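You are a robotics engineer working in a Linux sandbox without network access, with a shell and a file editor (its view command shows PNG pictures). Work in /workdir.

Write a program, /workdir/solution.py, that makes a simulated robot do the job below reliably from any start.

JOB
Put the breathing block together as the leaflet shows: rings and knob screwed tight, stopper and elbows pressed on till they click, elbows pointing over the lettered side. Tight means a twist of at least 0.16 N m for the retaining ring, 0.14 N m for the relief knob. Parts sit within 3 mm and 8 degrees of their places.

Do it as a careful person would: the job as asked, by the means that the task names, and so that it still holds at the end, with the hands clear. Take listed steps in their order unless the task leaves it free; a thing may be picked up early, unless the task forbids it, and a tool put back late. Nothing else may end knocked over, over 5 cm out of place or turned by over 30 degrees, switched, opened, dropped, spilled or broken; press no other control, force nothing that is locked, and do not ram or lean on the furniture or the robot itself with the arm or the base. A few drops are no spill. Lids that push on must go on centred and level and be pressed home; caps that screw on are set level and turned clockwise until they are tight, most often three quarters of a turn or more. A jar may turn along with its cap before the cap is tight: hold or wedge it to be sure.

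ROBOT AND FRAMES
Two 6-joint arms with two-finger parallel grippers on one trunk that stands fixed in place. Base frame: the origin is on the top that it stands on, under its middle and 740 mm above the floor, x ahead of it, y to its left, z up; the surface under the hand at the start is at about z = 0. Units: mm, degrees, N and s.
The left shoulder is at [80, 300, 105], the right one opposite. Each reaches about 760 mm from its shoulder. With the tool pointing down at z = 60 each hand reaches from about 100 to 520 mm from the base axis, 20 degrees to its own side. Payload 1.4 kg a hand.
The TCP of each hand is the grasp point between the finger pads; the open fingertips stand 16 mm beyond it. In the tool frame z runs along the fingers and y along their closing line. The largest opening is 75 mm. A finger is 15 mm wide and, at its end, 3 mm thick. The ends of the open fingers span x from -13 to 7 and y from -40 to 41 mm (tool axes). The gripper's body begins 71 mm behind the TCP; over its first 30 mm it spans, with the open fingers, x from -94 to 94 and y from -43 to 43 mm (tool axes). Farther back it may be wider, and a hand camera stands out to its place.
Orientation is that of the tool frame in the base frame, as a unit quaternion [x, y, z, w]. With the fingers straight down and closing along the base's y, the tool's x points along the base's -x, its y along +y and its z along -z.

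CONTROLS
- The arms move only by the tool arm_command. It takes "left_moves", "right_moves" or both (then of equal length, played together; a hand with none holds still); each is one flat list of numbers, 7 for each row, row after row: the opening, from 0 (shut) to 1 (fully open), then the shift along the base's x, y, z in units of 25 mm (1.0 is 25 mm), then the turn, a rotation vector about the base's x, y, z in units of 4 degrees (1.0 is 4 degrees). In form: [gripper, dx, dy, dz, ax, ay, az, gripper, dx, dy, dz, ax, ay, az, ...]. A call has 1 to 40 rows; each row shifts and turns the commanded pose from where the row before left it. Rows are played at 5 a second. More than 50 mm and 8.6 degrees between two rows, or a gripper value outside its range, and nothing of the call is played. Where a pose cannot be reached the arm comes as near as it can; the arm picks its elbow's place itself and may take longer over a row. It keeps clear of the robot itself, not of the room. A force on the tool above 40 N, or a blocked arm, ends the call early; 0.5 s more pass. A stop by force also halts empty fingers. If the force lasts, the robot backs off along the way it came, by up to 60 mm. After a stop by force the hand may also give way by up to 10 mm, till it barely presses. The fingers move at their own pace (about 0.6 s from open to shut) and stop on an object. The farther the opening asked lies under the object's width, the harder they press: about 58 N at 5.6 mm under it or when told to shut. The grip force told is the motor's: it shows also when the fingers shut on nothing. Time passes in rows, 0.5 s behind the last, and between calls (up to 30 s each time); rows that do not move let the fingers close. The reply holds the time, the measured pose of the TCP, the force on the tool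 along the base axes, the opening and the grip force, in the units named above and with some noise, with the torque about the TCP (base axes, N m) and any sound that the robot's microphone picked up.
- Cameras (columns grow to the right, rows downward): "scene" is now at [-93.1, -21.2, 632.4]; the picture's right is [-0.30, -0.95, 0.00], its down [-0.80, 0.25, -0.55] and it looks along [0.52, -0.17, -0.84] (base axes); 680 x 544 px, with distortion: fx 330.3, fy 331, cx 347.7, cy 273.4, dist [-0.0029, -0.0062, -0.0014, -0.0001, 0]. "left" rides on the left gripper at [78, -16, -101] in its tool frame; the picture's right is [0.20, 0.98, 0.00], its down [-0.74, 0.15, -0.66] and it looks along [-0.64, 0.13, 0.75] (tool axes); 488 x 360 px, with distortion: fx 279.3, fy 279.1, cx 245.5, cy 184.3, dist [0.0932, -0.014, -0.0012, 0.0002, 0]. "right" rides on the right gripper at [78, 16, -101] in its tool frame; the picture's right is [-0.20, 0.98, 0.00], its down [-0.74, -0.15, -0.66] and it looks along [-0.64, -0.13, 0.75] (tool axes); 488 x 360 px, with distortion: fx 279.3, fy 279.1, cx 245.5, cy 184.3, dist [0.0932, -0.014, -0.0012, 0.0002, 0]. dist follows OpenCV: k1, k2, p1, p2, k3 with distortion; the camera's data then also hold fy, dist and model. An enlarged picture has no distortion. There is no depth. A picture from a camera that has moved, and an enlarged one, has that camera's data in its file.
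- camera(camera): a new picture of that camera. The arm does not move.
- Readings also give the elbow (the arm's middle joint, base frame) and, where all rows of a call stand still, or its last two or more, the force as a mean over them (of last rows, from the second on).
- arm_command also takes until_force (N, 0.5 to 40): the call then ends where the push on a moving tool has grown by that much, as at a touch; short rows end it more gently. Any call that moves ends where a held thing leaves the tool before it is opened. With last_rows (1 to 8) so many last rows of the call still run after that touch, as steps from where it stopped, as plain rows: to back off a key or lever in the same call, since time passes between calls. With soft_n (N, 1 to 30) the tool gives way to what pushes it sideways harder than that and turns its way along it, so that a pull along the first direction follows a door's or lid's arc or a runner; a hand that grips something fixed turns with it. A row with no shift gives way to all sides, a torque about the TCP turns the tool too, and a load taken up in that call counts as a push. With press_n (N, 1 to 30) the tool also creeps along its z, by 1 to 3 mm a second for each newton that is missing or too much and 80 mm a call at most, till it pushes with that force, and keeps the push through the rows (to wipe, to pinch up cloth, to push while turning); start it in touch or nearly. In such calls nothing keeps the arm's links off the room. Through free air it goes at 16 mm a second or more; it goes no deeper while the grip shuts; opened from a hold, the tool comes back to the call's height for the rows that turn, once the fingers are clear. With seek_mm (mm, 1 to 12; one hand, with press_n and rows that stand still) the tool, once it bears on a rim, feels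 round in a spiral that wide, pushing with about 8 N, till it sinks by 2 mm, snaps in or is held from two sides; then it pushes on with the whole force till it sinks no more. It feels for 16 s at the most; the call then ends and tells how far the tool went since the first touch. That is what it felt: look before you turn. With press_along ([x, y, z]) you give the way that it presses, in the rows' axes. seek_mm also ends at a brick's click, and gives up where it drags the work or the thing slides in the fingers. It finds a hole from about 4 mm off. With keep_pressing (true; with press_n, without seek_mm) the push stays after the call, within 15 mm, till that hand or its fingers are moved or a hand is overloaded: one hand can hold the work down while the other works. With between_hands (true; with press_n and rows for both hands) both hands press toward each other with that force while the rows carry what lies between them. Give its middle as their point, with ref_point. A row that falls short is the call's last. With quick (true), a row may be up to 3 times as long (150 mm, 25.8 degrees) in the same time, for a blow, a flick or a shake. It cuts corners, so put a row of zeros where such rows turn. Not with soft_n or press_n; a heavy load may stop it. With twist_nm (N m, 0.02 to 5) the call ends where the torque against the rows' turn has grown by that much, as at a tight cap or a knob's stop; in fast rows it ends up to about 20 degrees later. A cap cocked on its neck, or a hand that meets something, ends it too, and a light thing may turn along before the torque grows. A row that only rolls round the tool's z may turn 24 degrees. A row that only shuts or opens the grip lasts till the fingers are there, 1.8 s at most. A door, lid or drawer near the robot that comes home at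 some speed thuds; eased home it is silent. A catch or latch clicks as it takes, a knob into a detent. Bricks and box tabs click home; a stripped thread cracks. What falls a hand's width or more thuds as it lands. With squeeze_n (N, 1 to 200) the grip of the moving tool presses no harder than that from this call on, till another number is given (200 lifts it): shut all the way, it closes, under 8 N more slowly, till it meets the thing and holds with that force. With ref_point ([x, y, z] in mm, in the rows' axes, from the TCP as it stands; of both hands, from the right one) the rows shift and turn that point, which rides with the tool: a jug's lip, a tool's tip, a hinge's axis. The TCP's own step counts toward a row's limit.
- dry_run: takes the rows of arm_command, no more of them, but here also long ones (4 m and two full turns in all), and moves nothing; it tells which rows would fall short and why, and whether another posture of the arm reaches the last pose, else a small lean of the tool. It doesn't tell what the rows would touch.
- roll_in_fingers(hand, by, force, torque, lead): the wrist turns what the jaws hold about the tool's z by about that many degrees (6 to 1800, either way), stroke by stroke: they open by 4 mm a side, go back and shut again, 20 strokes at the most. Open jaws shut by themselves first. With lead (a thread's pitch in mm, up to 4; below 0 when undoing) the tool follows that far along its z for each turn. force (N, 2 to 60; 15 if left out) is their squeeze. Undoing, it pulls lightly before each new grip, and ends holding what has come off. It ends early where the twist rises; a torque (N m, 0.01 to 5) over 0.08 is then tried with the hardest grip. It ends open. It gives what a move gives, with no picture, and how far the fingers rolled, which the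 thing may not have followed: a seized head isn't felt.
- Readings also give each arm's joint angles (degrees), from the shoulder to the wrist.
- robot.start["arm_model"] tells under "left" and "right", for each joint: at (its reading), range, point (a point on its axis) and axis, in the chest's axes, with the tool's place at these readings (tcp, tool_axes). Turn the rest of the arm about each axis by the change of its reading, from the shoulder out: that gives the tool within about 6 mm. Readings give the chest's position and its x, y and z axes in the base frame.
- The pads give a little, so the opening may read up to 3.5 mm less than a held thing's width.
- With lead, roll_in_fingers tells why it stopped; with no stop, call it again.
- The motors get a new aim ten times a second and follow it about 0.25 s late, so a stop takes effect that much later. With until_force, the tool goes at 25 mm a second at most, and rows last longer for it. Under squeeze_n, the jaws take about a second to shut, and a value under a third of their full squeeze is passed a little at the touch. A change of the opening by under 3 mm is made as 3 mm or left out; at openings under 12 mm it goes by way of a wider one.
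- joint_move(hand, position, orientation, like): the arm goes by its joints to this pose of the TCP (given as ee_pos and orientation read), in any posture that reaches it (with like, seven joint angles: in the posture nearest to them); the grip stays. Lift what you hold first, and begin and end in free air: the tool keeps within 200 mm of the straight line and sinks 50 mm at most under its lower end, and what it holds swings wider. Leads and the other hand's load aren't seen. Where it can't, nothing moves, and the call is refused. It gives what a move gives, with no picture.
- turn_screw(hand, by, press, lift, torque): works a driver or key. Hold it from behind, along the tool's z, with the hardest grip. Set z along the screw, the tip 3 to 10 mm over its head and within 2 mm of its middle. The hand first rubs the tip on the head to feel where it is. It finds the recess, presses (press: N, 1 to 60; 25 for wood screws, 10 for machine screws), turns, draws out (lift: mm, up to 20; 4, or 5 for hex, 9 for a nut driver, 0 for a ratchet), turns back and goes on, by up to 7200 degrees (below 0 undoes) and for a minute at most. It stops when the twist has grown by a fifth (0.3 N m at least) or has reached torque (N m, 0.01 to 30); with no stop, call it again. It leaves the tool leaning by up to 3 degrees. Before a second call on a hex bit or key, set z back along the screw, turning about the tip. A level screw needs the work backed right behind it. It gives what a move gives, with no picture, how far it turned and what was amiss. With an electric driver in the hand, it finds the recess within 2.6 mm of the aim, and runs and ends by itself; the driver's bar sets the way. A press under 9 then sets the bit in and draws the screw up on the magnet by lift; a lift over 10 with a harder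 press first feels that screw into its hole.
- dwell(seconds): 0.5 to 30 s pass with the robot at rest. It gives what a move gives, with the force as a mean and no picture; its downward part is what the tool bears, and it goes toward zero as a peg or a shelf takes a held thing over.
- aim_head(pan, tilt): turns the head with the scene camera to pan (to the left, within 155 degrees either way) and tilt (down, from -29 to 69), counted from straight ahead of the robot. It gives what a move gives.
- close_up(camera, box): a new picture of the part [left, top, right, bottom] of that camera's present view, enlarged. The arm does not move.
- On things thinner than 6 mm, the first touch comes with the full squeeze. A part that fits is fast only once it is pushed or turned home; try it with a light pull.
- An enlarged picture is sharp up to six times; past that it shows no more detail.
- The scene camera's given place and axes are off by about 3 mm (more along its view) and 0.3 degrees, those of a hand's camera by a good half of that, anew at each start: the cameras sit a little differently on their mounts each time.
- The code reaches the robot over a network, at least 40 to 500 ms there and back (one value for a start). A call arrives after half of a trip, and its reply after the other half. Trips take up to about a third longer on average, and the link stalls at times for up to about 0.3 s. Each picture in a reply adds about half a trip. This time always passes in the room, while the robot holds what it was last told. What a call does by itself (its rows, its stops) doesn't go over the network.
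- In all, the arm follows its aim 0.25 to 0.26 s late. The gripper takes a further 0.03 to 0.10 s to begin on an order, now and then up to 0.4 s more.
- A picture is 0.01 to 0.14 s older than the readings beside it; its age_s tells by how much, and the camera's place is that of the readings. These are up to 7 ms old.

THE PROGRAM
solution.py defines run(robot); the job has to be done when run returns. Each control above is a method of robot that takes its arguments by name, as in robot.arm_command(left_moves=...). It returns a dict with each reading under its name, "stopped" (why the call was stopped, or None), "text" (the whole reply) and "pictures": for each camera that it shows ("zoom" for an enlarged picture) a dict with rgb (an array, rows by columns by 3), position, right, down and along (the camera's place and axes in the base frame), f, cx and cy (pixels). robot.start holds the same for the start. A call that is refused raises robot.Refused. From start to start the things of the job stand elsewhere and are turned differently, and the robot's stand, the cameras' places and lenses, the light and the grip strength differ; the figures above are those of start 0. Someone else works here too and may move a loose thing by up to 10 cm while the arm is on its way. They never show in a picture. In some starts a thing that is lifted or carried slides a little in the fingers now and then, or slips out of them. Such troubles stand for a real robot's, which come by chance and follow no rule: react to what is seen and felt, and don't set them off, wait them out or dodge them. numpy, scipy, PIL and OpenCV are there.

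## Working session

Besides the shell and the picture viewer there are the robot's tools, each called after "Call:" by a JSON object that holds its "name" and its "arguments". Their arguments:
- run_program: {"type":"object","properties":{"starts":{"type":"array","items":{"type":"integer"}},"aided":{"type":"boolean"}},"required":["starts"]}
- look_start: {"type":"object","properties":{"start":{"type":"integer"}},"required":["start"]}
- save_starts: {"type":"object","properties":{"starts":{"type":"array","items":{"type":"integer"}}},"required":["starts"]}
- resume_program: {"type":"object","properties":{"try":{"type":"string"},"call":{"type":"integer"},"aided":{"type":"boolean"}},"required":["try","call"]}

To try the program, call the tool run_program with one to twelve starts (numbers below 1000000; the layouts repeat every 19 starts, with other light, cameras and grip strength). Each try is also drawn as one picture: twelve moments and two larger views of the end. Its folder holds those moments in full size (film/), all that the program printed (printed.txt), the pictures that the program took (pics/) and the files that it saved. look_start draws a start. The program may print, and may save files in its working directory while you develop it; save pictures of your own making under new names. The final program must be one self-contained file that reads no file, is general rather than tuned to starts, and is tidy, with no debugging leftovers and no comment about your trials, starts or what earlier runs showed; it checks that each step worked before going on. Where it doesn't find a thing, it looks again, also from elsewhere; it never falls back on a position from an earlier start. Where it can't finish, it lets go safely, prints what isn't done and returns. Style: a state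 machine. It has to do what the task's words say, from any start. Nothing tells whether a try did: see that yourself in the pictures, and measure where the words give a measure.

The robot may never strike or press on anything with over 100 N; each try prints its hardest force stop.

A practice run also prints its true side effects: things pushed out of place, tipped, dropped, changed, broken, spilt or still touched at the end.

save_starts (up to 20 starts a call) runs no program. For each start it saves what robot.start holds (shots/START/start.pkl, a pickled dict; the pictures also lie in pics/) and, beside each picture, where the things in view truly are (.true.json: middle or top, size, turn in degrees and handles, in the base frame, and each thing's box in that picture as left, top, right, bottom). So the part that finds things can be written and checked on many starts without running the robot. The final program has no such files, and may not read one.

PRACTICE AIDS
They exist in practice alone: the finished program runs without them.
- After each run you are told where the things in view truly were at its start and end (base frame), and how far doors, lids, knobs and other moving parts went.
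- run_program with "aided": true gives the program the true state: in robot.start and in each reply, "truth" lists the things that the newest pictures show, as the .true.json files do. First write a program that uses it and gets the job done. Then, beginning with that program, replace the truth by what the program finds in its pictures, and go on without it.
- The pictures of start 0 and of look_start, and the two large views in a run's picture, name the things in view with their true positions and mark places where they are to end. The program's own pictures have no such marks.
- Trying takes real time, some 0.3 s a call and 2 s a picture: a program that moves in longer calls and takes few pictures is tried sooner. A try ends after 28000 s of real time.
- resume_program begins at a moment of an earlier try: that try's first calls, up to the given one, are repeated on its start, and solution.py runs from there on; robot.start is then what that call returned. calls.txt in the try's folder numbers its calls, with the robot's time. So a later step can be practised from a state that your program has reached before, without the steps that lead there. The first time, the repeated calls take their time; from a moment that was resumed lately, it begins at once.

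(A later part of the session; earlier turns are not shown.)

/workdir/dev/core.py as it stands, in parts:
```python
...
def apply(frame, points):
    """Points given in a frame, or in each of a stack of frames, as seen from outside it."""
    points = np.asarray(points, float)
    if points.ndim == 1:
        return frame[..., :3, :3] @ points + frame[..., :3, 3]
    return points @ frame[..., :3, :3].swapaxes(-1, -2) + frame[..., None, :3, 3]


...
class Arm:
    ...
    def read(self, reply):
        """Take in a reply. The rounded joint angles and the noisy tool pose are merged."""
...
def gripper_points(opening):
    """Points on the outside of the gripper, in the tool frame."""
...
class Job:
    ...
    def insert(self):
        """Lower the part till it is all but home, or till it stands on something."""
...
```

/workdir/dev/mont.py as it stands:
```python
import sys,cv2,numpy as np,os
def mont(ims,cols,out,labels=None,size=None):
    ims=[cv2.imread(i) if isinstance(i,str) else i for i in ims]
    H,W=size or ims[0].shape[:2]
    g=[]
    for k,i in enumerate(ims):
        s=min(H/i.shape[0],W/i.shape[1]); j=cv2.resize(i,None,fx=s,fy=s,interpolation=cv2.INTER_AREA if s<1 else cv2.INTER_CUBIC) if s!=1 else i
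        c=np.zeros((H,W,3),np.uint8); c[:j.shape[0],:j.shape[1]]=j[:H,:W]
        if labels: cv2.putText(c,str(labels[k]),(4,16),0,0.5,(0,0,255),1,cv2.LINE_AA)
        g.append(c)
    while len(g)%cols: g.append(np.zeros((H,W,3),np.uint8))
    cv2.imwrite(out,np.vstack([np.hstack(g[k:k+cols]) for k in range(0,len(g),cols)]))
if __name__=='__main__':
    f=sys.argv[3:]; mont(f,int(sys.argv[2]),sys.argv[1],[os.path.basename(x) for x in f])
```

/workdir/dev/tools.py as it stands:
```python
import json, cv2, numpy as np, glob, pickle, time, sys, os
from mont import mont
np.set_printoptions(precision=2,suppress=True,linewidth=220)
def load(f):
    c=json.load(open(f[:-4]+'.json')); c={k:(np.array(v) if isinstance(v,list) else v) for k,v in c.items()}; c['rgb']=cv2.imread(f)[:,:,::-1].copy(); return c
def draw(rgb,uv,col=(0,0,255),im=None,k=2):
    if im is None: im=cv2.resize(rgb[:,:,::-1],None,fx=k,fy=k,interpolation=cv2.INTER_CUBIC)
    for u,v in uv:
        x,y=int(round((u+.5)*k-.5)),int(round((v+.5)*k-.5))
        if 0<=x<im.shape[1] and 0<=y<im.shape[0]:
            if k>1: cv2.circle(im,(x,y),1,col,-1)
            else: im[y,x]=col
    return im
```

View /workdir/runs/024_start51/film.png

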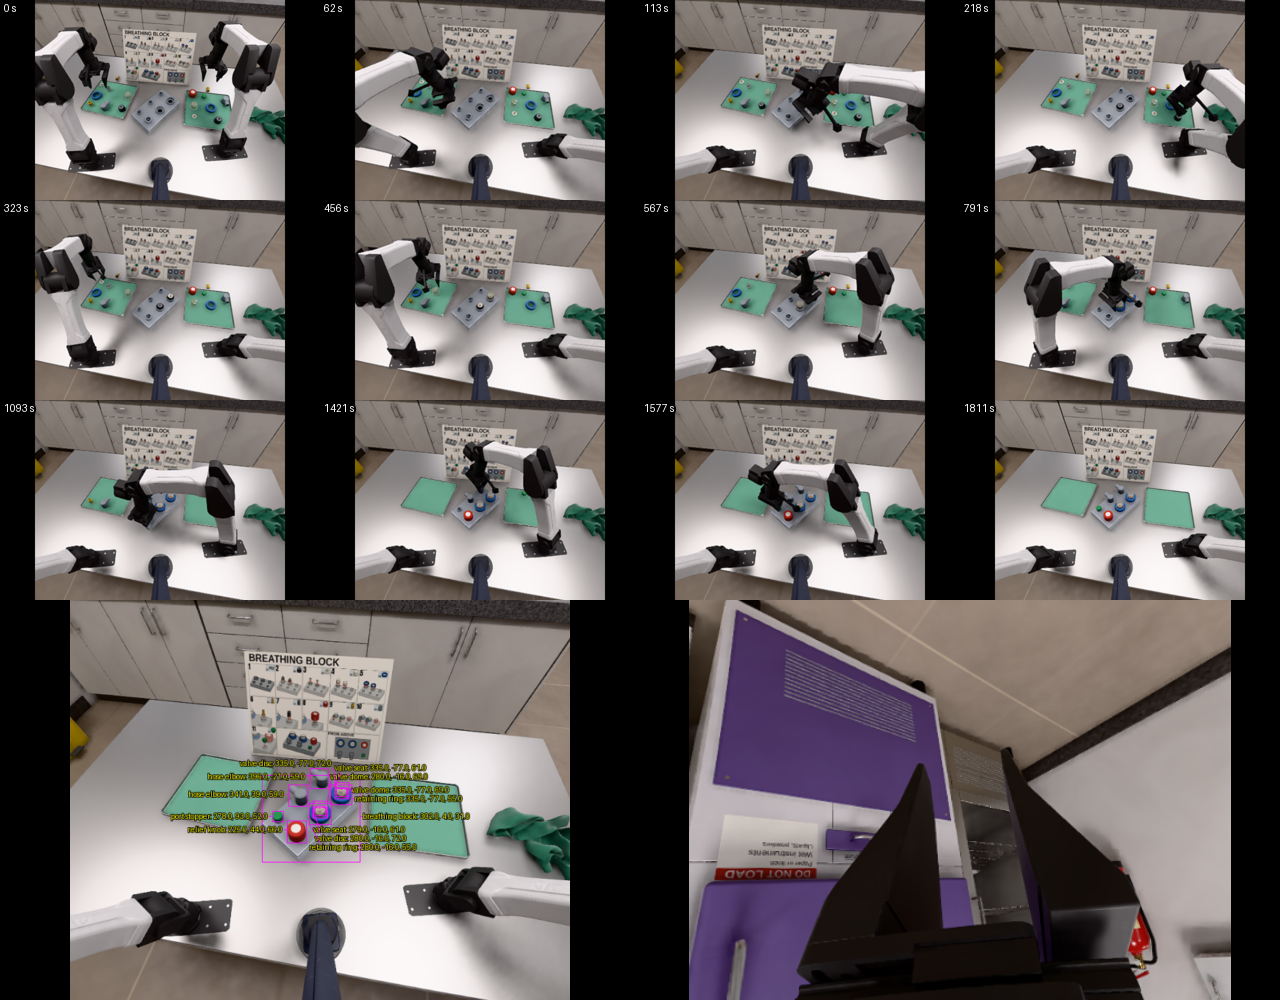

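```bash
cd /workdir && cat dev/show.sh; dev/show.sh 024_start42 700 760 | cut -c1-150; echo ......; dev/show.sh 024_start42 870 911 | cut -c1-150 | grep -A40 CARRY
```

```text
#!/bin/bash
awk -v a=$2 -v b=$3 '/ call /{c=$3} c>=a&&c<=b' /workdir/runs/$1/notes.txt | sed 's/ real.*//' | cut -c1-170 | grep -v mounted
RELEASE call 701 t 1315.10
CHECK call 703 t 1318.60
  block 0.44 [0.2 0.6 -0.1 -0.0 0.0 0.0] foot  #174
>> The hose elbow is on the EXP port.
  check hose elbow 0.94 [-0.0 0.4 -0.2 0.3 -0.3 -0.4] #175
SURVEY call 705 t 1318.60
    miss [3.2 3.4 0.8] z 180.35 F [0.1 -0.1 0.8] w 42.30  
  block [316.3 -6.5] -6.95 2 True views 3 weak [] lack []
CHOOSE call 711 t 1329.80
  PLAN port stopper right cost 2.89 at [450.9 -293.6 18.6] turn 70 tilt 7.50 oxygen lean 0.00
APPROACH call 711 t 1329.80
    miss [2.5 3.1 2.4] z 54.73 F [-3.1 0.9 -0.9] w 47.60  
  part 0.99 [-0.8 -5.2 2.2 -1.3 -0.9 0.0] #176
  part 1.10 [-0.8 -0.5 0.0 -0.0 -0.1 0.0] #177
GRASP call 716 t 1342.50
    miss [-1.8 -0.8 -0.6] z 27.81 F [-0.5 -0.3 1.3] w 36.40  
    miss [-0.9 -0.8 -0.9] z 24.37 F [-1.1 0.4 1.7] w 36.40  
    miss [-1.3 -0.7 -1.1] z 21.14 F [-0.6 -0.4 1.0] w 36.40  
    miss [-1.3 -0.9 -3.1] z 19.20 F [0.5 0.0 0.3] w 25.20  
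LIFT call 720 t 1347.60
  held 1.18 0.43 1.19 0.55 [-0.0 -0.4 0.6 -0.8 0.2 -0.0] w 25.20 #178
CARRY call 722 t 1349.20
  block 0.63 [-0.7 -2.5 0.8 0.1 -0.3 0.1] foot [0.9 1.1 61.2] #179
  held 1.07 0.43 1.07 0.55 [0.0 -0.0 0.0 -0.1 -0.0 -0.0] w 25.20 #180
ALIGN call 725 t 1353.50
    [0.7 0.2 55.8] F [3.6 3.0 1.1] M -0.03 spin 300 w 25.20  
  held 1.05 0.44 1.05 0.48 [0.1 -0.0 -0.0 -0.1 -0.1 -0.0] w 25.20 #181
  block 0.64 [0.1 -0.5 0.6 0.1 -0.2 -0.0] foot [0.6 0.7 55.2] #182
    [0.2 -0.5 52.4] F [3.7 2.9 0.3] M -0.02 spin 300 w 25.20  
  held 1.05 0.43 1.05 0.49 [-0.1 0.0 0.0 0.0 0.0 0.0] w 25.20 #183
  block 0.66 [0.0 -0.0 0.1 0.0 -0.0 -0.1] foot [0.1 -0.5 52.4] #184
INSERT call 731 t 1356.80
    [-0.2 -0.3 48.1] F [2.9 3.3 4.4] M 0.03 spin 300 w 25.20  
    [-0.2 -0.3 47.7] F [-2.1 -1.4 -1.0] M 0.00 spin 300 w 25.20  
PRESS call 733 t 1360.70
    [-0.1 -0.3 48.0] F [2.6 2.0 4.1] M 0.00 spin 300 w 25.20  
    [-0.0 -0.4 44.7] F [-1.6 -2.2 -0.4] M 0.01 spin 300 w 25.20  
    [-0.6 -0.5 41.7] F [2.3 2.6 7.4] M -0.04 spin 300 w 25.20  
    [-0.6 -0.5 41.0] F [2.4 1.3 11.0] M 0.00 spin 300 w 25.20  
    [-0.7 -0.7 40.3] F [-1.9 -1.6 11.9] M 0.04 spin 300 w 24.80  
    [-0.6 -0.6 39.7] F [-0.2 -0.1 17.4] M 0.04 spin 300 w 24.80  
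    [-0.7 -1.0 39.1] F [-0.8 0.3 21.0] M 0.04 spin 300 w 24.80  
    [-1.3 -1.1 38.1] F [-1.1 -0.5 24.1] M -0.01 spin 300 w 24.80  
    [-2.5 -2.0 36.3] F [-1.3 -1.1 26.8] M 0.00 spin 300 w 24.80  
    [-2.7 -2.4 33.4] F [-2.1 -3.0 28.4] M -0.01 spin 300 w 24.80  
    [-3.3 -2.5 31.6] F [-1.8 -2.9 31.3] M 0.00 spin 300 w 24.80  
    [-3.4 -2.2 31.1] F [-4.2 -3.9 32.6] M -0.02 spin 300 w 24.80  
    [-3.6 -2.0 30.3] F [-2.7 -3.7 37.1] M 0.07 spin 300 w 24.80  
    [-0.6 0.1 44.8] F [-5.0 -2.4 -1.1] M 0.02 spin 300 w 25.20  
>> Lifting to try again: the port stopper did not click.
    [1.7 0.2 62.9] F [-1.7 -2.1 -1.0] M 0.01 spin 300 w 24.80  
  held 1.06 0.41 1.06 0.55 [-0.0 0.1 0.1 0.6 0.1 0.0] w 24.80 #185
ALIGN call 749 t 1378.20
    [-1.0 -0.1 57.9] F [-1.8 -2.9 -1.0] M 0.04 spin 300 w 24.80  
  held 1.07 0.56 1.07 0.53 [-0.1 0.0 0.1 0.1 0.0 0.0] w 24.80 #186
  block 0.64 [-0.5 0.6 -0.8 -0.1 0.1 0.1] foot [-0.4 -0.5 58.7] #187
    [0.4 1.0 54.2] F [-1.3 -0.7 1.8] M -0.02 spin 300 w 24.80  
  held 1.07 0.42 1.07 0.49 [0.1 -0.0 -0.1 0.0 -0.1 0.0] w 24.80 #188
  block 0.64 [0.4 -0.1 -0.4 -0.0 -0.0 -0.1] foot [0.1 1.1 54.6] #189
INSERT call 755 t 1381.10
    [-0.0 -0.6 46.8] F [-0.3 -0.3 0.8] M 0.04 spin 300 w 24.80  
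    [0.0 -0.4 46.7] F [-0.6 0.0 0.2] M 0.04 spin 300 w 24.80  
PRESS call 757 t 1385.00
    [0.0 -0.4 46.7] F [-0.1 0.1 1.0] M 0.03 spin 300 w 24.80  
    [-0.3 -0.5 43.6] F [0.6 0.7 1.2] M 0.03 spin 300 w 24.80  
    [-0.5 -0.6 42.6] F [2.9 1.6 9.9] M 0.04 spin 300 w 24.80  
    [-0.5 -0.5 41.7] F [1.1 0.8 14.2] M 0.03 spin 300 w 24.80  
    [-0.9 -0.5 40.9] F [1.0 0.3 19.3] M 0.05 spin 300 w 24.80  
    [-1.0 -0.5 40.2] F [1.7 -1.1 22.3] M 0.04 spin 300 w 24.80  
    [-1.9 -1.3 38.4] F [-1.4 -1.8 25.5] M 0.01 spin 300 w 24.80  
    [-2.6 -1.9 37.1] F [-0.5 -1.6 27.8] M 0.09 spin 300 w 24.80  
    [-2.7 -2.0 35.1] F [0.4 -1.6 28.7] M 0.05 spin 300 w 24.80  
    [-3.1 -2.2 33.3] F [-0.2 -0.8 31.8] M -0.01 spin 300 w 24.80  
    [-3.1 -2.3 32.8] F [0.2 -1.2 37.0] M 0.00 spin 300 w 24.80  
    [-0.6 -0.1 42.9] F [-2.8 -2.9 0.1] M 0.02 spin 300 w 24.50  
>> Lifting to try again: the port stopper did not click.
    [0.5 0.3 64.1] F [-2.9 -1.9 -0.4] M 0.01 spin 300 w 24.80  
  held 1.09 0.42 1.09 0.56 [-0.1 0.0 0.0 0.2 0.2 0.0] w 24.80 #190
......
CARRY call 885 t 1529.60
  block 0.58 [-0.3 -2.4 -0.0 0.1 -0.3 0.1] foot [0.2 1.3 64.6] #214
  held 1.10 0.79 1.10 0.53 [0.0 -0.0 -0.1 -0.0 0.0 0.0] w 25.20 #215
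ALIGN call 888 t 1534.00
    [-1.0 -0.1 56.5] F [1.3 0.9 0.0] M 0.00 spin 310 w 25.20  
  held 1.05 0.42 1.06 0.50 [0.0 0.0 -0.0 0.0 -0.0 0.0] w 25.20 #216
  block 0.60 [0.0 -0.2 1.4 0.1 -0.3 -0.1] foot [-1.0 0.1 55.1] #217
    [-0.4 0.6 51.7] F [3.6 2.2 1.1] M 0.05 spin 310 w 25.20  
  held 1.07 0.49 1.07 0.49 [-0.0 -0.0 0.0 -0.0 0.0 -0.0] w 25.20 #218
  block 0.63 [-0.4 -0.3 -0.1 -0.1 0.1 -0.0] foot [-0.1 0.9 51.8] #219
INSERT call 894 t 1537.50
    [0.0 -0.0 45.5] F [3.2 2.7 1.4] M 0.00 spin 310 w 25.20  
    [0.1 0.2 45.1] F [2.6 2.4 0.8] M 0.00 spin 310 w 25.20  
PRESS call 896 t 1541.40
    [0.1 0.3 45.1] F [-2.0 -1.9 -0.7] M 0.04 spin 310 w 24.80  
    [-0.1 0.0 43.3] F [1.0 1.3 0.5] M 0.05 spin 310 w 24.80  
    [-0.4 -0.4 41.8] F [2.9 1.5 8.6] M 0.00 spin 310 w 24.80  
    [-0.3 -0.4 40.7] F [1.5 1.1 12.8] M 0.01 spin 310 w 24.80  
    [-1.0 -0.1 39.7] F [0.6 1.4 14.1] M 0.06 spin 310 w 24.80  snap
    [-0.7 0.0 41.8] F [-3.6 -3.2 -8.3] M -0.06 spin 310 w 24.80  
RELEASE call 902 t 1548.20
CHECK call 904 t 1551.10
  block 0.62 [0.5 0.6 0.2 0.1 -0.1 0.1] foot  #220
>> The port stopper is on the oxygen port.
  check port stopper 1.10 [-0.2 0.1 0.6 -0.0 -0.1 -0.0] #221
SURVEY call 906 t 1551.10
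  block [316.3 -6.4] -6.93 2 True views 3 weak [] lack []
CHOOSE call 911 t 1560.30
FINISH call 911 t 1560.30
>> The breathing block is put together.
```

```bash
cd /workdir && python3 dev/mont.py tmp/m.png 3 runs/024_start42/ov/{183,218,185}.jpg runs/024_start37/ov/{075,076,077}.jpg; python3 - <<'E'
import sys; sys.path.insert(0,'dev')
from core import *
from tools import *
import re
for f in sorted(glob.glob('runs/02[14]*/notes.txt')):
    L=open(f).read().split('\n'); last=None; kind=''; o=[]; inpress=False
    for l in L:
        if l.startswith('  PLAN'): kind=l.split()[2]
        if l.startswith('  held'): last=int(l.split('#')[1])
        if l.startswith('PRESS') and kind=='stopper':
            pic,pl,cov,H,lab,g=pickle.load(open(f[:-9]+'ov/%03d.pkl'%last,'rb'))
            tips=apply(inv(H)@cov[0].place,gripper_points(0))[:,2].min(); o.append('%.1f'%tips)
        if kind=='stopper' and 'snap' in l: o.append('snap'+l.split('F [')[1].split(']')[0].split()[2])
    print(f.split('/')[1],' '.join(o))
E
dev/show.sh 024_start37 305 335
```

```text
021_start20 -171.6 snap14.6
021_start24 -178.5 snap17.2
021_start25 -168.5 snap16.2
021_start26 -179.2 snap17.2
021_start27 -176.4 snap13.3
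021_start30 -172.8 snap17.8
021_start31 -178.0 snap17.8
021_start33 
024_start35 9.8 snap9.0
024_start36 11.5 snap12.7
024_start37 8.6 snap19.2
024_start40 12.0 snap16.8
024_start41 10.1 snap10.0
024_start42 7.2 7.2 7.1 7.2 7.1 7.1 7.9 snap14.1
024_start51 9.2 9.2 9.2 9.2 9.2 9.6 9.5 9.5 9.5 9.8 snap16.4
024_start52 8.7 snap13.7
RELEASE call 305 t 657.00
CHECK call 307 t 661.10
  block 0.36 [-0.3 0.6 0.1 0.1 0.1 0.1] foot  #76
>> The retaining ring is on the EXP valve port.
  check retaining ring 0.98 [-0.1 -0.1 0.9 0.1 -0.2 0.0] #77
SURVEY call 309 t 661.10
  block [337.3 -138.7] -78.84 2 True views 3 weak [] lack []
CHOOSE call 315 t 673.30
  PLAN retaining ring right cost 9.02 at [473.0 -515.2 16.3] turn 280 tilt 17.50 INSP valve lean 0.00
APPROACH call 315 t 673.30
  part 1.00 [1.2 2.0 1.8 -0.3 0.3 0.0] #78
  part 0.97 [0.3 -0.0 0.4 0.1 -0.1 -0.0] #79
GRASP call 319 t 683.50
    miss [0.6 0.5 0.0] z 23.15 F [-0.4 -0.7 1.7] w 66.60  
    miss [0.6 0.5 -0.4] z 17.44 F [-1.0 -0.6 0.5] w 66.60  
    miss [0.4 0.5 -0.1] z 14.79 F [0.3 -0.5 1.8] w 66.60  
    miss [1.8 -0.4 -0.8] z 14.03 F [0.1 -0.2 3.9] w 59.40  
>> GRASP: the fingers are 59 mm apart, which does not fit the retaining ring
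RECOVER call 323 t 693.80
SURVEY call 325 t 697.20
  block [337.3 -138.8] -78.82 2 True views 3 weak [] lack []
CHOOSE call 330 t 704.70
  PLAN retaining ring right cost 9.31 at [472.7 -515.1 16.3] turn 280 tilt 17.50 INSP valve lean 0.00
APPROACH call 330 t 704.70
  part 0.98 [1.6 2.0 2.0 -0.2 0.0 0.0] #80
  part 0.98 [-0.2 -0.1 -0.1 0.1 0.0 0.0] #81
GRASP call 334 t 714.90
    miss [-0.4 0.3 -0.2] z 22.65 F [-0.5 -0.4 1.1] w 67.00  
    miss [-0.1 -0.0 0.3] z 17.85 F [-0.1 0.4 1.9] w 67.00  
    miss [0.1 -0.1 -0.9] z 13.70 F [-0.8 0.5 0.5] w 67.00  
    miss [1.2 -1.3 -0.9] z 13.68 F [3.6 -0.5 5.5] w 59.40  
>> GRASP: the fingers are 59 mm apart, which does not fit the retaining ring
```

View /workdir/tmp/m.png

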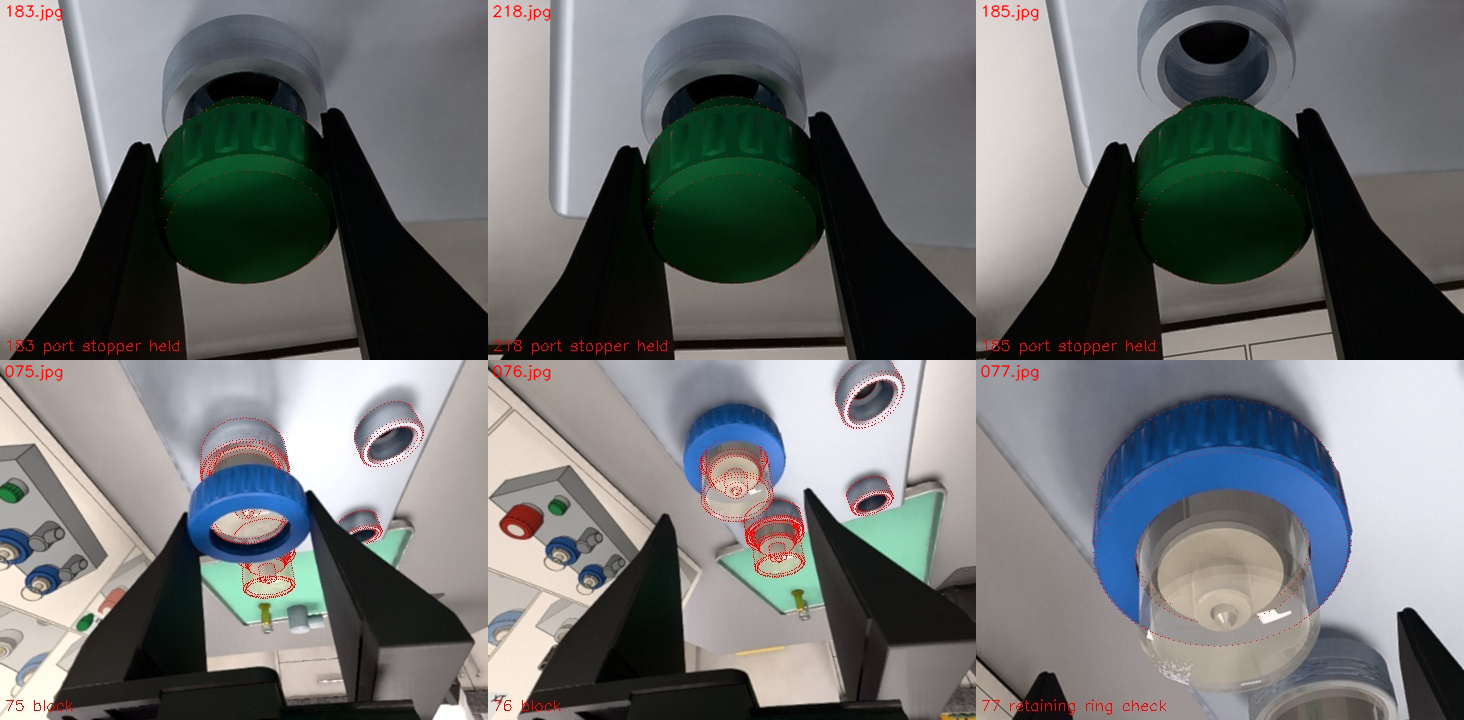

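```bash
cd /workdir && dev/show.sh 024_start40 318 345; dev/show.sh 024_start42 430 455; python3 dev/mont.py tmp/m.png 3 runs/024_start37/ov/{078,079,091}.jpg; grep -B8 -A8 'TEXT' runs/024_start40/notes.txt | cut -c1-330
```

```text
LIFT call 321 t 599.10
  held 0.94 0.53 0.94 0.92 [0.8 0.7 0.2 0.4 -0.2 -0.0] w 55.50 #80
CARRY call 323 t 601.10
  block 0.37 [0.5 1.6 0.9 -0.1 -0.3 0.2] foot [-1.0 0.8 94.0] #81
  held 0.87 0.87 0.87 0.37 [-0.0 0.0 -0.0 0.0 0.0 -0.0] w 55.50 #82
ALIGN call 326 t 609.20
    [0.0 -0.1 77.1] F [3.7 -5.4 1.6] M -0.02 spin 230 w 55.50  
    [0.3 -0.6 78.2] F [2.8 -5.0 1.4] M -0.03 spin 230 w 55.50  
  held 0.85 0.85 0.85 0.34 [0.0 0.0 0.0 0.1 -0.0 -0.0] w 55.50 #83
  block 0.42 [-0.6 0.7 1.1 0.1 -0.2 0.1] foot [-0.6 -0.6 77.2] #84
    [-0.2 -0.1 75.9] F [4.0 -5.5 2.0] M -0.01 spin 230 w 55.50  
  held 0.87 0.87 0.87 0.38 [0.0 -0.0 -0.0 -0.0 -0.0 0.0] w 55.50 #85
  block 0.42 [-0.4 -0.8 0.2 -0.0 -0.0 -0.1] foot [-0.0 -0.9 75.6] #86
INSERT call 333 t 614.70
    [-3.7 1.1 72.9] F [-2.9 5.9 -1.7] M -0.03 spin 230 w 55.50  
>> Lifting to try again: the retaining ring stands 26 mm high.
    [0.2 0.2 94.1] F [-1.8 5.0 -1.9] M -0.03 spin 230 w 55.50  
  held 0.88 0.43 0.88 0.30 [-0.0 -0.0 0.0 -0.0 0.0 0.0] w 55.50 #87
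ALIGN call 336 t 620.80
    [-0.2 -0.1 79.0] F [1.6 -2.7 -0.3] M 0.00 spin 230 w 55.50  
  held 0.86 0.44 0.86 0.34 [0.0 0.0 -0.0 0.0 -0.0 -0.0] w 55.50 #88
  block 0.43 [-0.2 -0.1 0.4 -0.0 0.0 0.0] foot [-0.2 -0.3 78.6] #89
    [-0.5 0.0 75.9] F [2.3 -5.5 1.2] M -0.03 spin 230 w 55.50  
  held 0.86 0.86 0.86 0.37 [-0.0 0.0 0.0 0.0 0.0 -0.0] w 55.50 #90
  block 0.45 [-0.2 0.1 -0.4 0.0 0.1 0.1] foot [-0.6 0.0 76.4] #91
INSERT call 342 t 624.80
    [-0.5 -0.1 69.1] F [2.1 -4.1 0.5] M 0.01 spin 230 w 55.50  
    [-0.5 -0.1 63.7] F [0.5 0.6 -0.9] M -0.05 spin 230 w 55.50  
    [-0.3 -0.1 59.6] F [0.1 -0.1 -0.7] M -0.05 spin 230 w 55.50  
    [-0.0 -0.3 54.3] F [3.1 -4.1 1.6] M -0.05 spin 230 w 55.50  
LIFT call 432 t 872.60
  held 1.29 0.73 1.29 0.69 [0.4 0.6 3.3 0.2 1.3 -0.0] w 18.50 #103
CARRY call 434 t 874.30
  block 0.49 [0.7 -0.3 -0.2 -0.1 -0.2 -0.0] foot [-1.9 1.3 88.3] #104
  held 1.33 0.76 1.33 1.33 [0.1 0.0 -0.0 0.0 -0.1 -0.0] w 18.50 #105
ALIGN call 437 t 879.50
    [0.3 -0.1 79.4] F [1.0 -2.6 0.8] M 0.03 spin 320 w 18.50  
  held 1.26 0.77 1.26 0.83 [-0.1 -0.0 0.0 -0.0 0.0 0.0] w 18.50 #106
  block 0.51 [-0.1 -0.0 0.3 -0.2 -0.1 -0.1] foot [0.3 -0.2 79.1] #107
    [-0.8 0.5 72.2] F [4.4 -4.0 1.3] M 0.04 spin 320 w 18.50  
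    [0.6 -0.4 74.3] F [3.5 -3.9 1.1] M 0.03 spin 320 w 18.50  
  held 1.29 0.80 1.29 0.66 [-0.1 -0.0 0.0 -0.0 0.1 0.0] w 18.50 #108
  block 0.52 [0.3 -0.3 0.6 -0.0 -0.1 -0.0] foot [0.3 -0.2 73.8] #109
INSERT call 444 t 883.90
    [-0.1 -0.4 72.7] F [-0.4 0.0 4.5] M 0.03 spin 320 w 18.50  
>> Lifting to try again: the relief spring stands 29 mm high.
    [1.0 -1.0 85.8] F [-3.8 3.8 -2.1] M 0.01 spin 320 w 18.50  
  held 1.32 0.85 1.32 1.31 [0.1 0.0 -0.0 0.0 -0.1 0.0] w 18.50 #110
ALIGN call 447 t 887.80
    [-0.2 -0.3 81.0] F [-0.2 0.4 1.4] M 0.07 spin 320 w 18.50  
  held 1.29 0.74 1.29 0.62 [-0.0 -0.0 0.0 -0.0 0.0 0.0] w 18.50 #111
  block 0.50 [-0.3 -0.1 -0.2 0.0 -0.1 0.0] foot [0.1 -0.1 81.3] #112
    [-0.5 0.1 72.8] F [4.8 -3.9 1.4] M 0.02 spin 320 w 18.50  
  held 1.28 0.75 1.28 0.65 [-0.1 -0.0 0.0 -0.0 0.1 -0.0] w 18.50 #113
  block 0.52 [-0.1 -0.1 0.4 0.0 -0.0 -0.1] foot [-0.6 0.3 72.4] #114
INSERT call 453 t 890.70
    [-0.8 -0.4 68.2] F [3.1 -2.3 1.2] M 0.07 spin 320 w 18.50  
    [-1.1 0.1 60.8] F [3.5 -2.8 0.5] M 0.05 spin 320 w 18.50  
    [-1.1 0.3 55.6] F [3.1 -3.4 0.7] M 0.02 spin 320 w 18.50  
    [-1.0 0.6 51.4] F [2.8 -2.2 4.6] M 0.01 spin 320 w 18.50  
    [-2.1 2.9 50.1] F [-1.7 -2.3 4.3] M 0.25 spin -39 w 43.10  
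    [-1.9 3.0 50.1] F [-2.6 -3.0 4.5] M 0.30 spin -42 w 43.10  
    [-2.0 3.1 50.1] F [0.1 2.2 8.1] M 0.29 spin -45 w 43.10  
    [-1.8 3.1 50.0] F [-2.5 -2.3 3.8] M 0.29 spin -48 w 43.10  
    [-1.9 3.2 50.0] F [0.2 2.4 7.5] M 0.44 spin -51 w 43.10  
    [-2.0 2.5 50.2] F [-0.4 1.4 7.1] M 0.63 spin -54 w 43.10  
>> The relief knob reads 0.63 N m after 1087 degrees.
RELEASE call 550 t 1055.70 real 1592 cpu 52 mb 307
>> TEXT right hand out of reach, approached as far as the arm can: row 1 (row 1: the arm can't take that pose from this posture; short by 0.0 mm and 4.0 degrees)
CHECK call 552 t 1059.60 real 1598 cpu 52 mb 307
  block 0.37 [0.2 -1.2 -0.1 -0.1 0.1 0.1] foot  #125
>> The relief knob is on the relief port.
  check relief knob 1.13 [-0.4 -0.1 0.4 -0.1 -0.1 -0.0] #126
SURVEY call 554 t 1059.60 real 1599 cpu 52 mb 307
  block [357.8 -97.2] 139.12 2 True views 3 weak [] lack []
CHOOSE call 559 t 1069.80 real 1609 cpu 52 mb 307
  PLAN flow sensor left cost 1.15 at [298.1 193.8 22.1] turn 330 tilt 15.00 EXP lean 0.00
```

View /workdir/tmp/m.png

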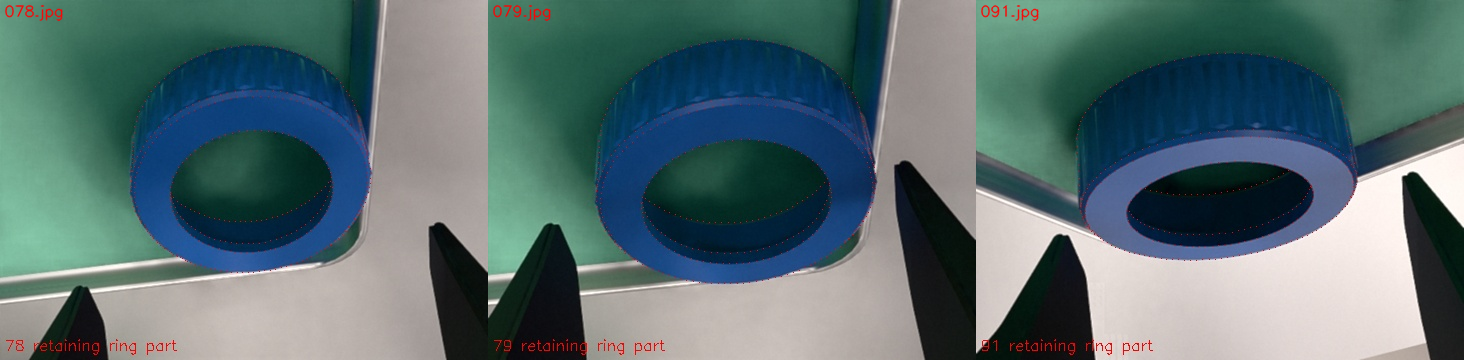

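```bash
cd /workdir && python3 - <<'E'
import glob,re
for f in sorted(glob.glob('runs/024*/notes.txt')):
    L=open(f).read().split('\n')
    for i,l in enumerate(L):
        if 'N m after' in l:
            ms=[(float(x.split(' M ')[1].split()[0]),float(x.split(' w ')[1].split()[0])) for x in L[i-16:i] if ' M ' in x]
            w=ms[-1][1]
            print(f.split('/')[1][-2:],l.split()[3],l.split()[-2],' '.join(('%.2f'%m).replace('0.','.') if abs(ww-w)<3 else 'o' for m,ww in ms), L[i-1].split(']')[0].split()[-1])
E
```

```text
35 ring 1113 o -.04 .11 .04 .16 .16 .18 .25 .27 .27 .06 .08 .09 .10 .65 1.10 45.0
35 ring 1097 .10 .08 .08 .17 .22 .24 .30 o o -.05 .27 .08 .06 .15 .60 1.00 45.5
35 knob 1084 .06 .02 .07 .03 o o -.01 .16 .17 .25 .23 .27 .27 .30 .59 .62 47.5
36 ring 1092 -.07 .08 .04 .06 .05 .10 o o -.05 .06 .09 .27 .34 .31 .48 .85 44.2
36 ring 1084 -.08 .11 .07 .08 .16 .21 .07 .06 .06 .06 .06 o o -.09 .23 .77 48.2
36 knob 1166 .06 .08 .04 o o -.06 .05 .07 .06 .04 .06 .08 .09 .35 .43 .52 50.4
37 ring 1092 o -.08 .07 .06 .08 .02 .08 .07 .28 o o -.08 .32 .35 .35 .86 45.9
37 ring 1116 .05 .10 o o -.04 .05 .08 .04 .09 .09 .05 .13 .01 .34 .32 .72 44.7
37 knob 1088 .06 o o -.02 .05 .07 .08 .02 .09 .16 .27 .28 .27 .28 .68 1.13 46.5
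40 ring 1087 .06 .07 .05 o o .01 .16 .19 .25 .26 .29 .05 .08 .05 .35 .82 49.0
40 ring 1101 .08 .07 .04 .03 .06 .26 .27 .34 .35 .33 .35 .58 o o -.12 .58 47.8
40 knob 1087 o o -.05 .03 .03 .07 .17 .17 .09 .20 .25 .30 .29 .29 .44 .63 50.2
41 ring 1120 .09 .04 .07 .09 .33 .34 .05 .09 .07 .04 .06 .06 .09 .04 .61 1.04 43.2
41 ring 1149 o o -.08 .08 .08 .08 .07 .09 .07 .08 .06 .10 .23 .34 .47 .56 49.7
41 knob 1093 .09 o o -.01 .10 .10 .08 .12 .07 .10 .08 o o .00 .49 .79 55.1
42 ring 1093 o o .06 .06 .07 .03 .02 .07 o o -.04 .09 .11 .10 .36 .54 47.0
42 ring 1097 .06 .06 o o -.08 .01 .16 .20 .22 .28 .31 .32 .34 .34 .64 1.19 43.5
42 knob 1093 o o -.04 .08 .05 o o -.07 .09 .07 .09 .06 .07 .04 .58 .56 51.0
51 ring 1086 o o .00 .05 .04 .07 .04 .04 o o -.05 .07 .10 .32 .37 .37 45.9
51 ring 1092 -.01 .05 .05 .10 .07 .05 o o -.04 .03 .04 .30 .32 .32 .34 .85 49.0
51 knob 1094 o o -.04 .04 .09 .07 .10 .23 .16 .25 .27 .31 .30 .46 .30 .53 46.8
52 ring 1092 -.01 .10 .09 .09 .05 .05 o o -.01 .07 .07 .29 .33 .37 .32 .74 48.3
52 ring 1094 o o -.04 .06 .09 .05 .05 .24 .31 .32 .32 .26 .34 .35 .48 .82 43.7
52 knob 1163 .06 o o -.02 .05 .06 .06 .07 .07 .06 .06 .08 .08 .09 .37 .47 53.4
```

```bash
cd /workdir && python3 - <<'E'
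import glob,re
for f in sorted(glob.glob('runs/02[14]*/notes.txt')):
    L=open(f).read().split('\n'); s=0
    for i,l in enumerate(L):
        if l.startswith('SCREW'): s=i
        if 'N m after' in l:
            ms=[float(x.split(' M ')[1].split()[0]) for x in L[s:i] if ' M ' in x]
            hi=[(k-len(ms),m) for k,m in enumerate(ms[:-4]) if m>.36]
            if hi: print(f.split('/')[1][-2:],l.split()[3],l.split()[-2],len(ms),hi)
E
dev/show.sh 024_start41 470 560 | grep -A60 '^SCREW' | head -70
```

```text
40 ring 1101 62 [(-5, 0.58)]
SCREW call 510 t 1083.90
    [-0.2 -0.2 59.8] F [0.5 -0.1 1.5] M 0.04 spin 260 w 42.60  
    [0.9 2.5 56.8] F [1.7 1.6 -0.6] M 0.07 spin 260 w 42.60  
    [3.0 2.6 56.4] F [0.1 0.3 -1.4] M 0.07 spin 189 w 42.60  
    [3.9 1.2 56.2] F [-0.6 -0.1 -0.4] M 0.10 spin 119 w 42.60  
    [2.5 1.4 56.2] F [-1.5 -0.6 -0.6] M 0.01 spin 79 w 53.50  
    [0.9 1.3 59.1] F [-2.2 -0.5 -0.5] M -0.05 spin 79 w 53.50  
    [0.9 0.8 59.2] F [-4.8 -0.8 -0.1] M -0.04 spin 259 w 42.40  
    [2.3 2.8 58.2] F [-2.1 -0.3 9.2] M 0.09 spin 259 w 42.40  
    [3.7 1.8 58.0] F [-1.5 1.3 6.3] M 0.09 spin 189 w 42.40  
    [3.6 0.7 57.7] F [-0.9 2.5 5.3] M 0.10 spin 119 w 42.40  
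    [3.7 0.0 58.3] F [-0.7 -0.1 -0.1] M -0.01 spin 79 w 53.30  
    [-0.6 0.6 57.8] F [-2.6 -0.3 -0.7] M -0.01 spin 79 w 53.30  
    [0.4 0.4 57.9] F [0.2 1.5 -0.5] M -0.04 spin 259 w 42.40  
    [1.0 1.4 57.0] F [0.9 0.0 5.0] M 0.03 spin 259 w 42.40  
    [3.0 2.0 56.5] F [-2.3 0.2 3.0] M 0.09 spin 189 w 42.40  
    [3.8 1.7 56.6] F [-1.1 1.4 2.7] M 0.10 spin 119 w 42.40  
    [3.3 1.9 54.9] F [2.0 2.7 0.4] M -0.02 spin 79 w 53.50  
    [0.4 0.2 58.4] F [-3.1 0.0 -1.0] M -0.01 spin 79 w 53.50  
    [0.3 0.2 58.6] F [3.7 0.4 2.5] M -0.02 spin 259 w 42.60  
    [1.3 1.6 57.6] F [-2.0 -0.5 9.6] M 0.07 spin 259 w 42.60  
    [2.8 2.2 57.4] F [-2.3 -0.7 5.8] M 0.08 spin 189 w 42.60  
    [3.6 1.5 57.2] F [-0.4 0.4 5.0] M 0.10 spin 119 w 42.60  
    [4.1 1.0 57.9] F [0.9 -0.5 0.3] M -0.03 spin 79 w 53.50  
    [0.7 0.3 56.2] F [-3.5 -0.3 -1.5] M -0.01 spin 79 w 53.50  
    [0.5 0.0 56.5] F [-4.3 -1.4 0.1] M -0.06 spin 259 w 42.60  
    [1.1 2.0 55.4] F [-2.2 0.5 4.7] M 0.07 spin 259 w 42.60  
    [3.0 1.6 55.1] F [-1.4 -0.6 4.0] M 0.06 spin 189 w 42.60  
    [3.7 1.5 55.1] F [-2.1 -0.4 4.3] M 0.09 spin 119 w 42.60  
    [4.3 1.3 55.5] F [-0.8 0.8 0.3] M 0.00 spin 79 w 53.50  
    [-0.3 1.6 55.9] F [-0.4 -0.1 -0.7] M -0.05 spin 79 w 53.50  
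    [0.7 1.1 56.7] F [-1.8 0.1 -0.3] M -0.01 spin 259 w 42.60  
    [2.5 2.0 55.5] F [-1.8 -2.1 9.8] M 0.10 spin 259 w 42.60  
    [3.8 1.9 55.2] F [-2.6 -0.7 8.5] M 0.10 spin 189 w 42.80  
    [3.9 1.6 55.1] F [-1.4 -1.2 7.4] M 0.08 spin 129 w 42.80  
    [3.6 1.2 55.3] F [-2.1 1.3 4.4] M 0.12 spin 119 w 42.60  
    [3.3 0.6 55.3] F [-2.4 -0.3 3.9] M 0.07 spin 109 w 42.60  
    [3.3 0.2 55.3] F [0.0 -0.2 3.5] M 0.10 spin 99 w 42.60  
    [3.0 -0.7 55.1] F [-3.4 1.3 4.9] M 0.08 spin 89 w 42.60  
    [3.6 -1.1 55.6] F [0.0 0.4 -0.4] M 0.01 spin 79 w 53.80  
    [0.3 0.8 56.0] F [-3.0 -0.2 -1.1] M -0.04 spin 79 w 53.80  
    [0.6 0.6 55.8] F [-1.2 -0.3 0.6] M 0.00 spin 259 w 42.60  
    [0.4 0.6 55.3] F [2.9 -1.7 5.1] M 0.49 spin 259 w 42.60  
    [0.1 1.1 55.1] F [2.8 -1.7 4.7] M 0.79 spin 249 w 42.80  
>> The relief knob reads 0.79 N m after 1093 degrees.
RELEASE call 553 t 1214.30
    miss [1.0 -0.6 6.3] z 66.00 F [1.8 -0.7 0.4] w 52.70  
    miss [-0.5 -0.9 6.3] z 100.44 F [-0.2 -0.2 -1.7] w 52.70  
CHECK call 555 t 1218.30
  block 0.37 [0.5 -0.2 -0.4 -0.0 0.1 -0.0] foot  #120
>> The relief knob is on the relief port.
  check relief knob 1.06 [-0.1 -0.5 0.8 -0.1 -0.0 0.0] #121
SURVEY call 557 t 1218.30
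    miss [1.2 4.6 2.1] z 185.54 F [4.7 2.7 -3.4] w 52.70  
  block [406.6 -125.4] -152.95 2 True views 3 weak [] lack []
```

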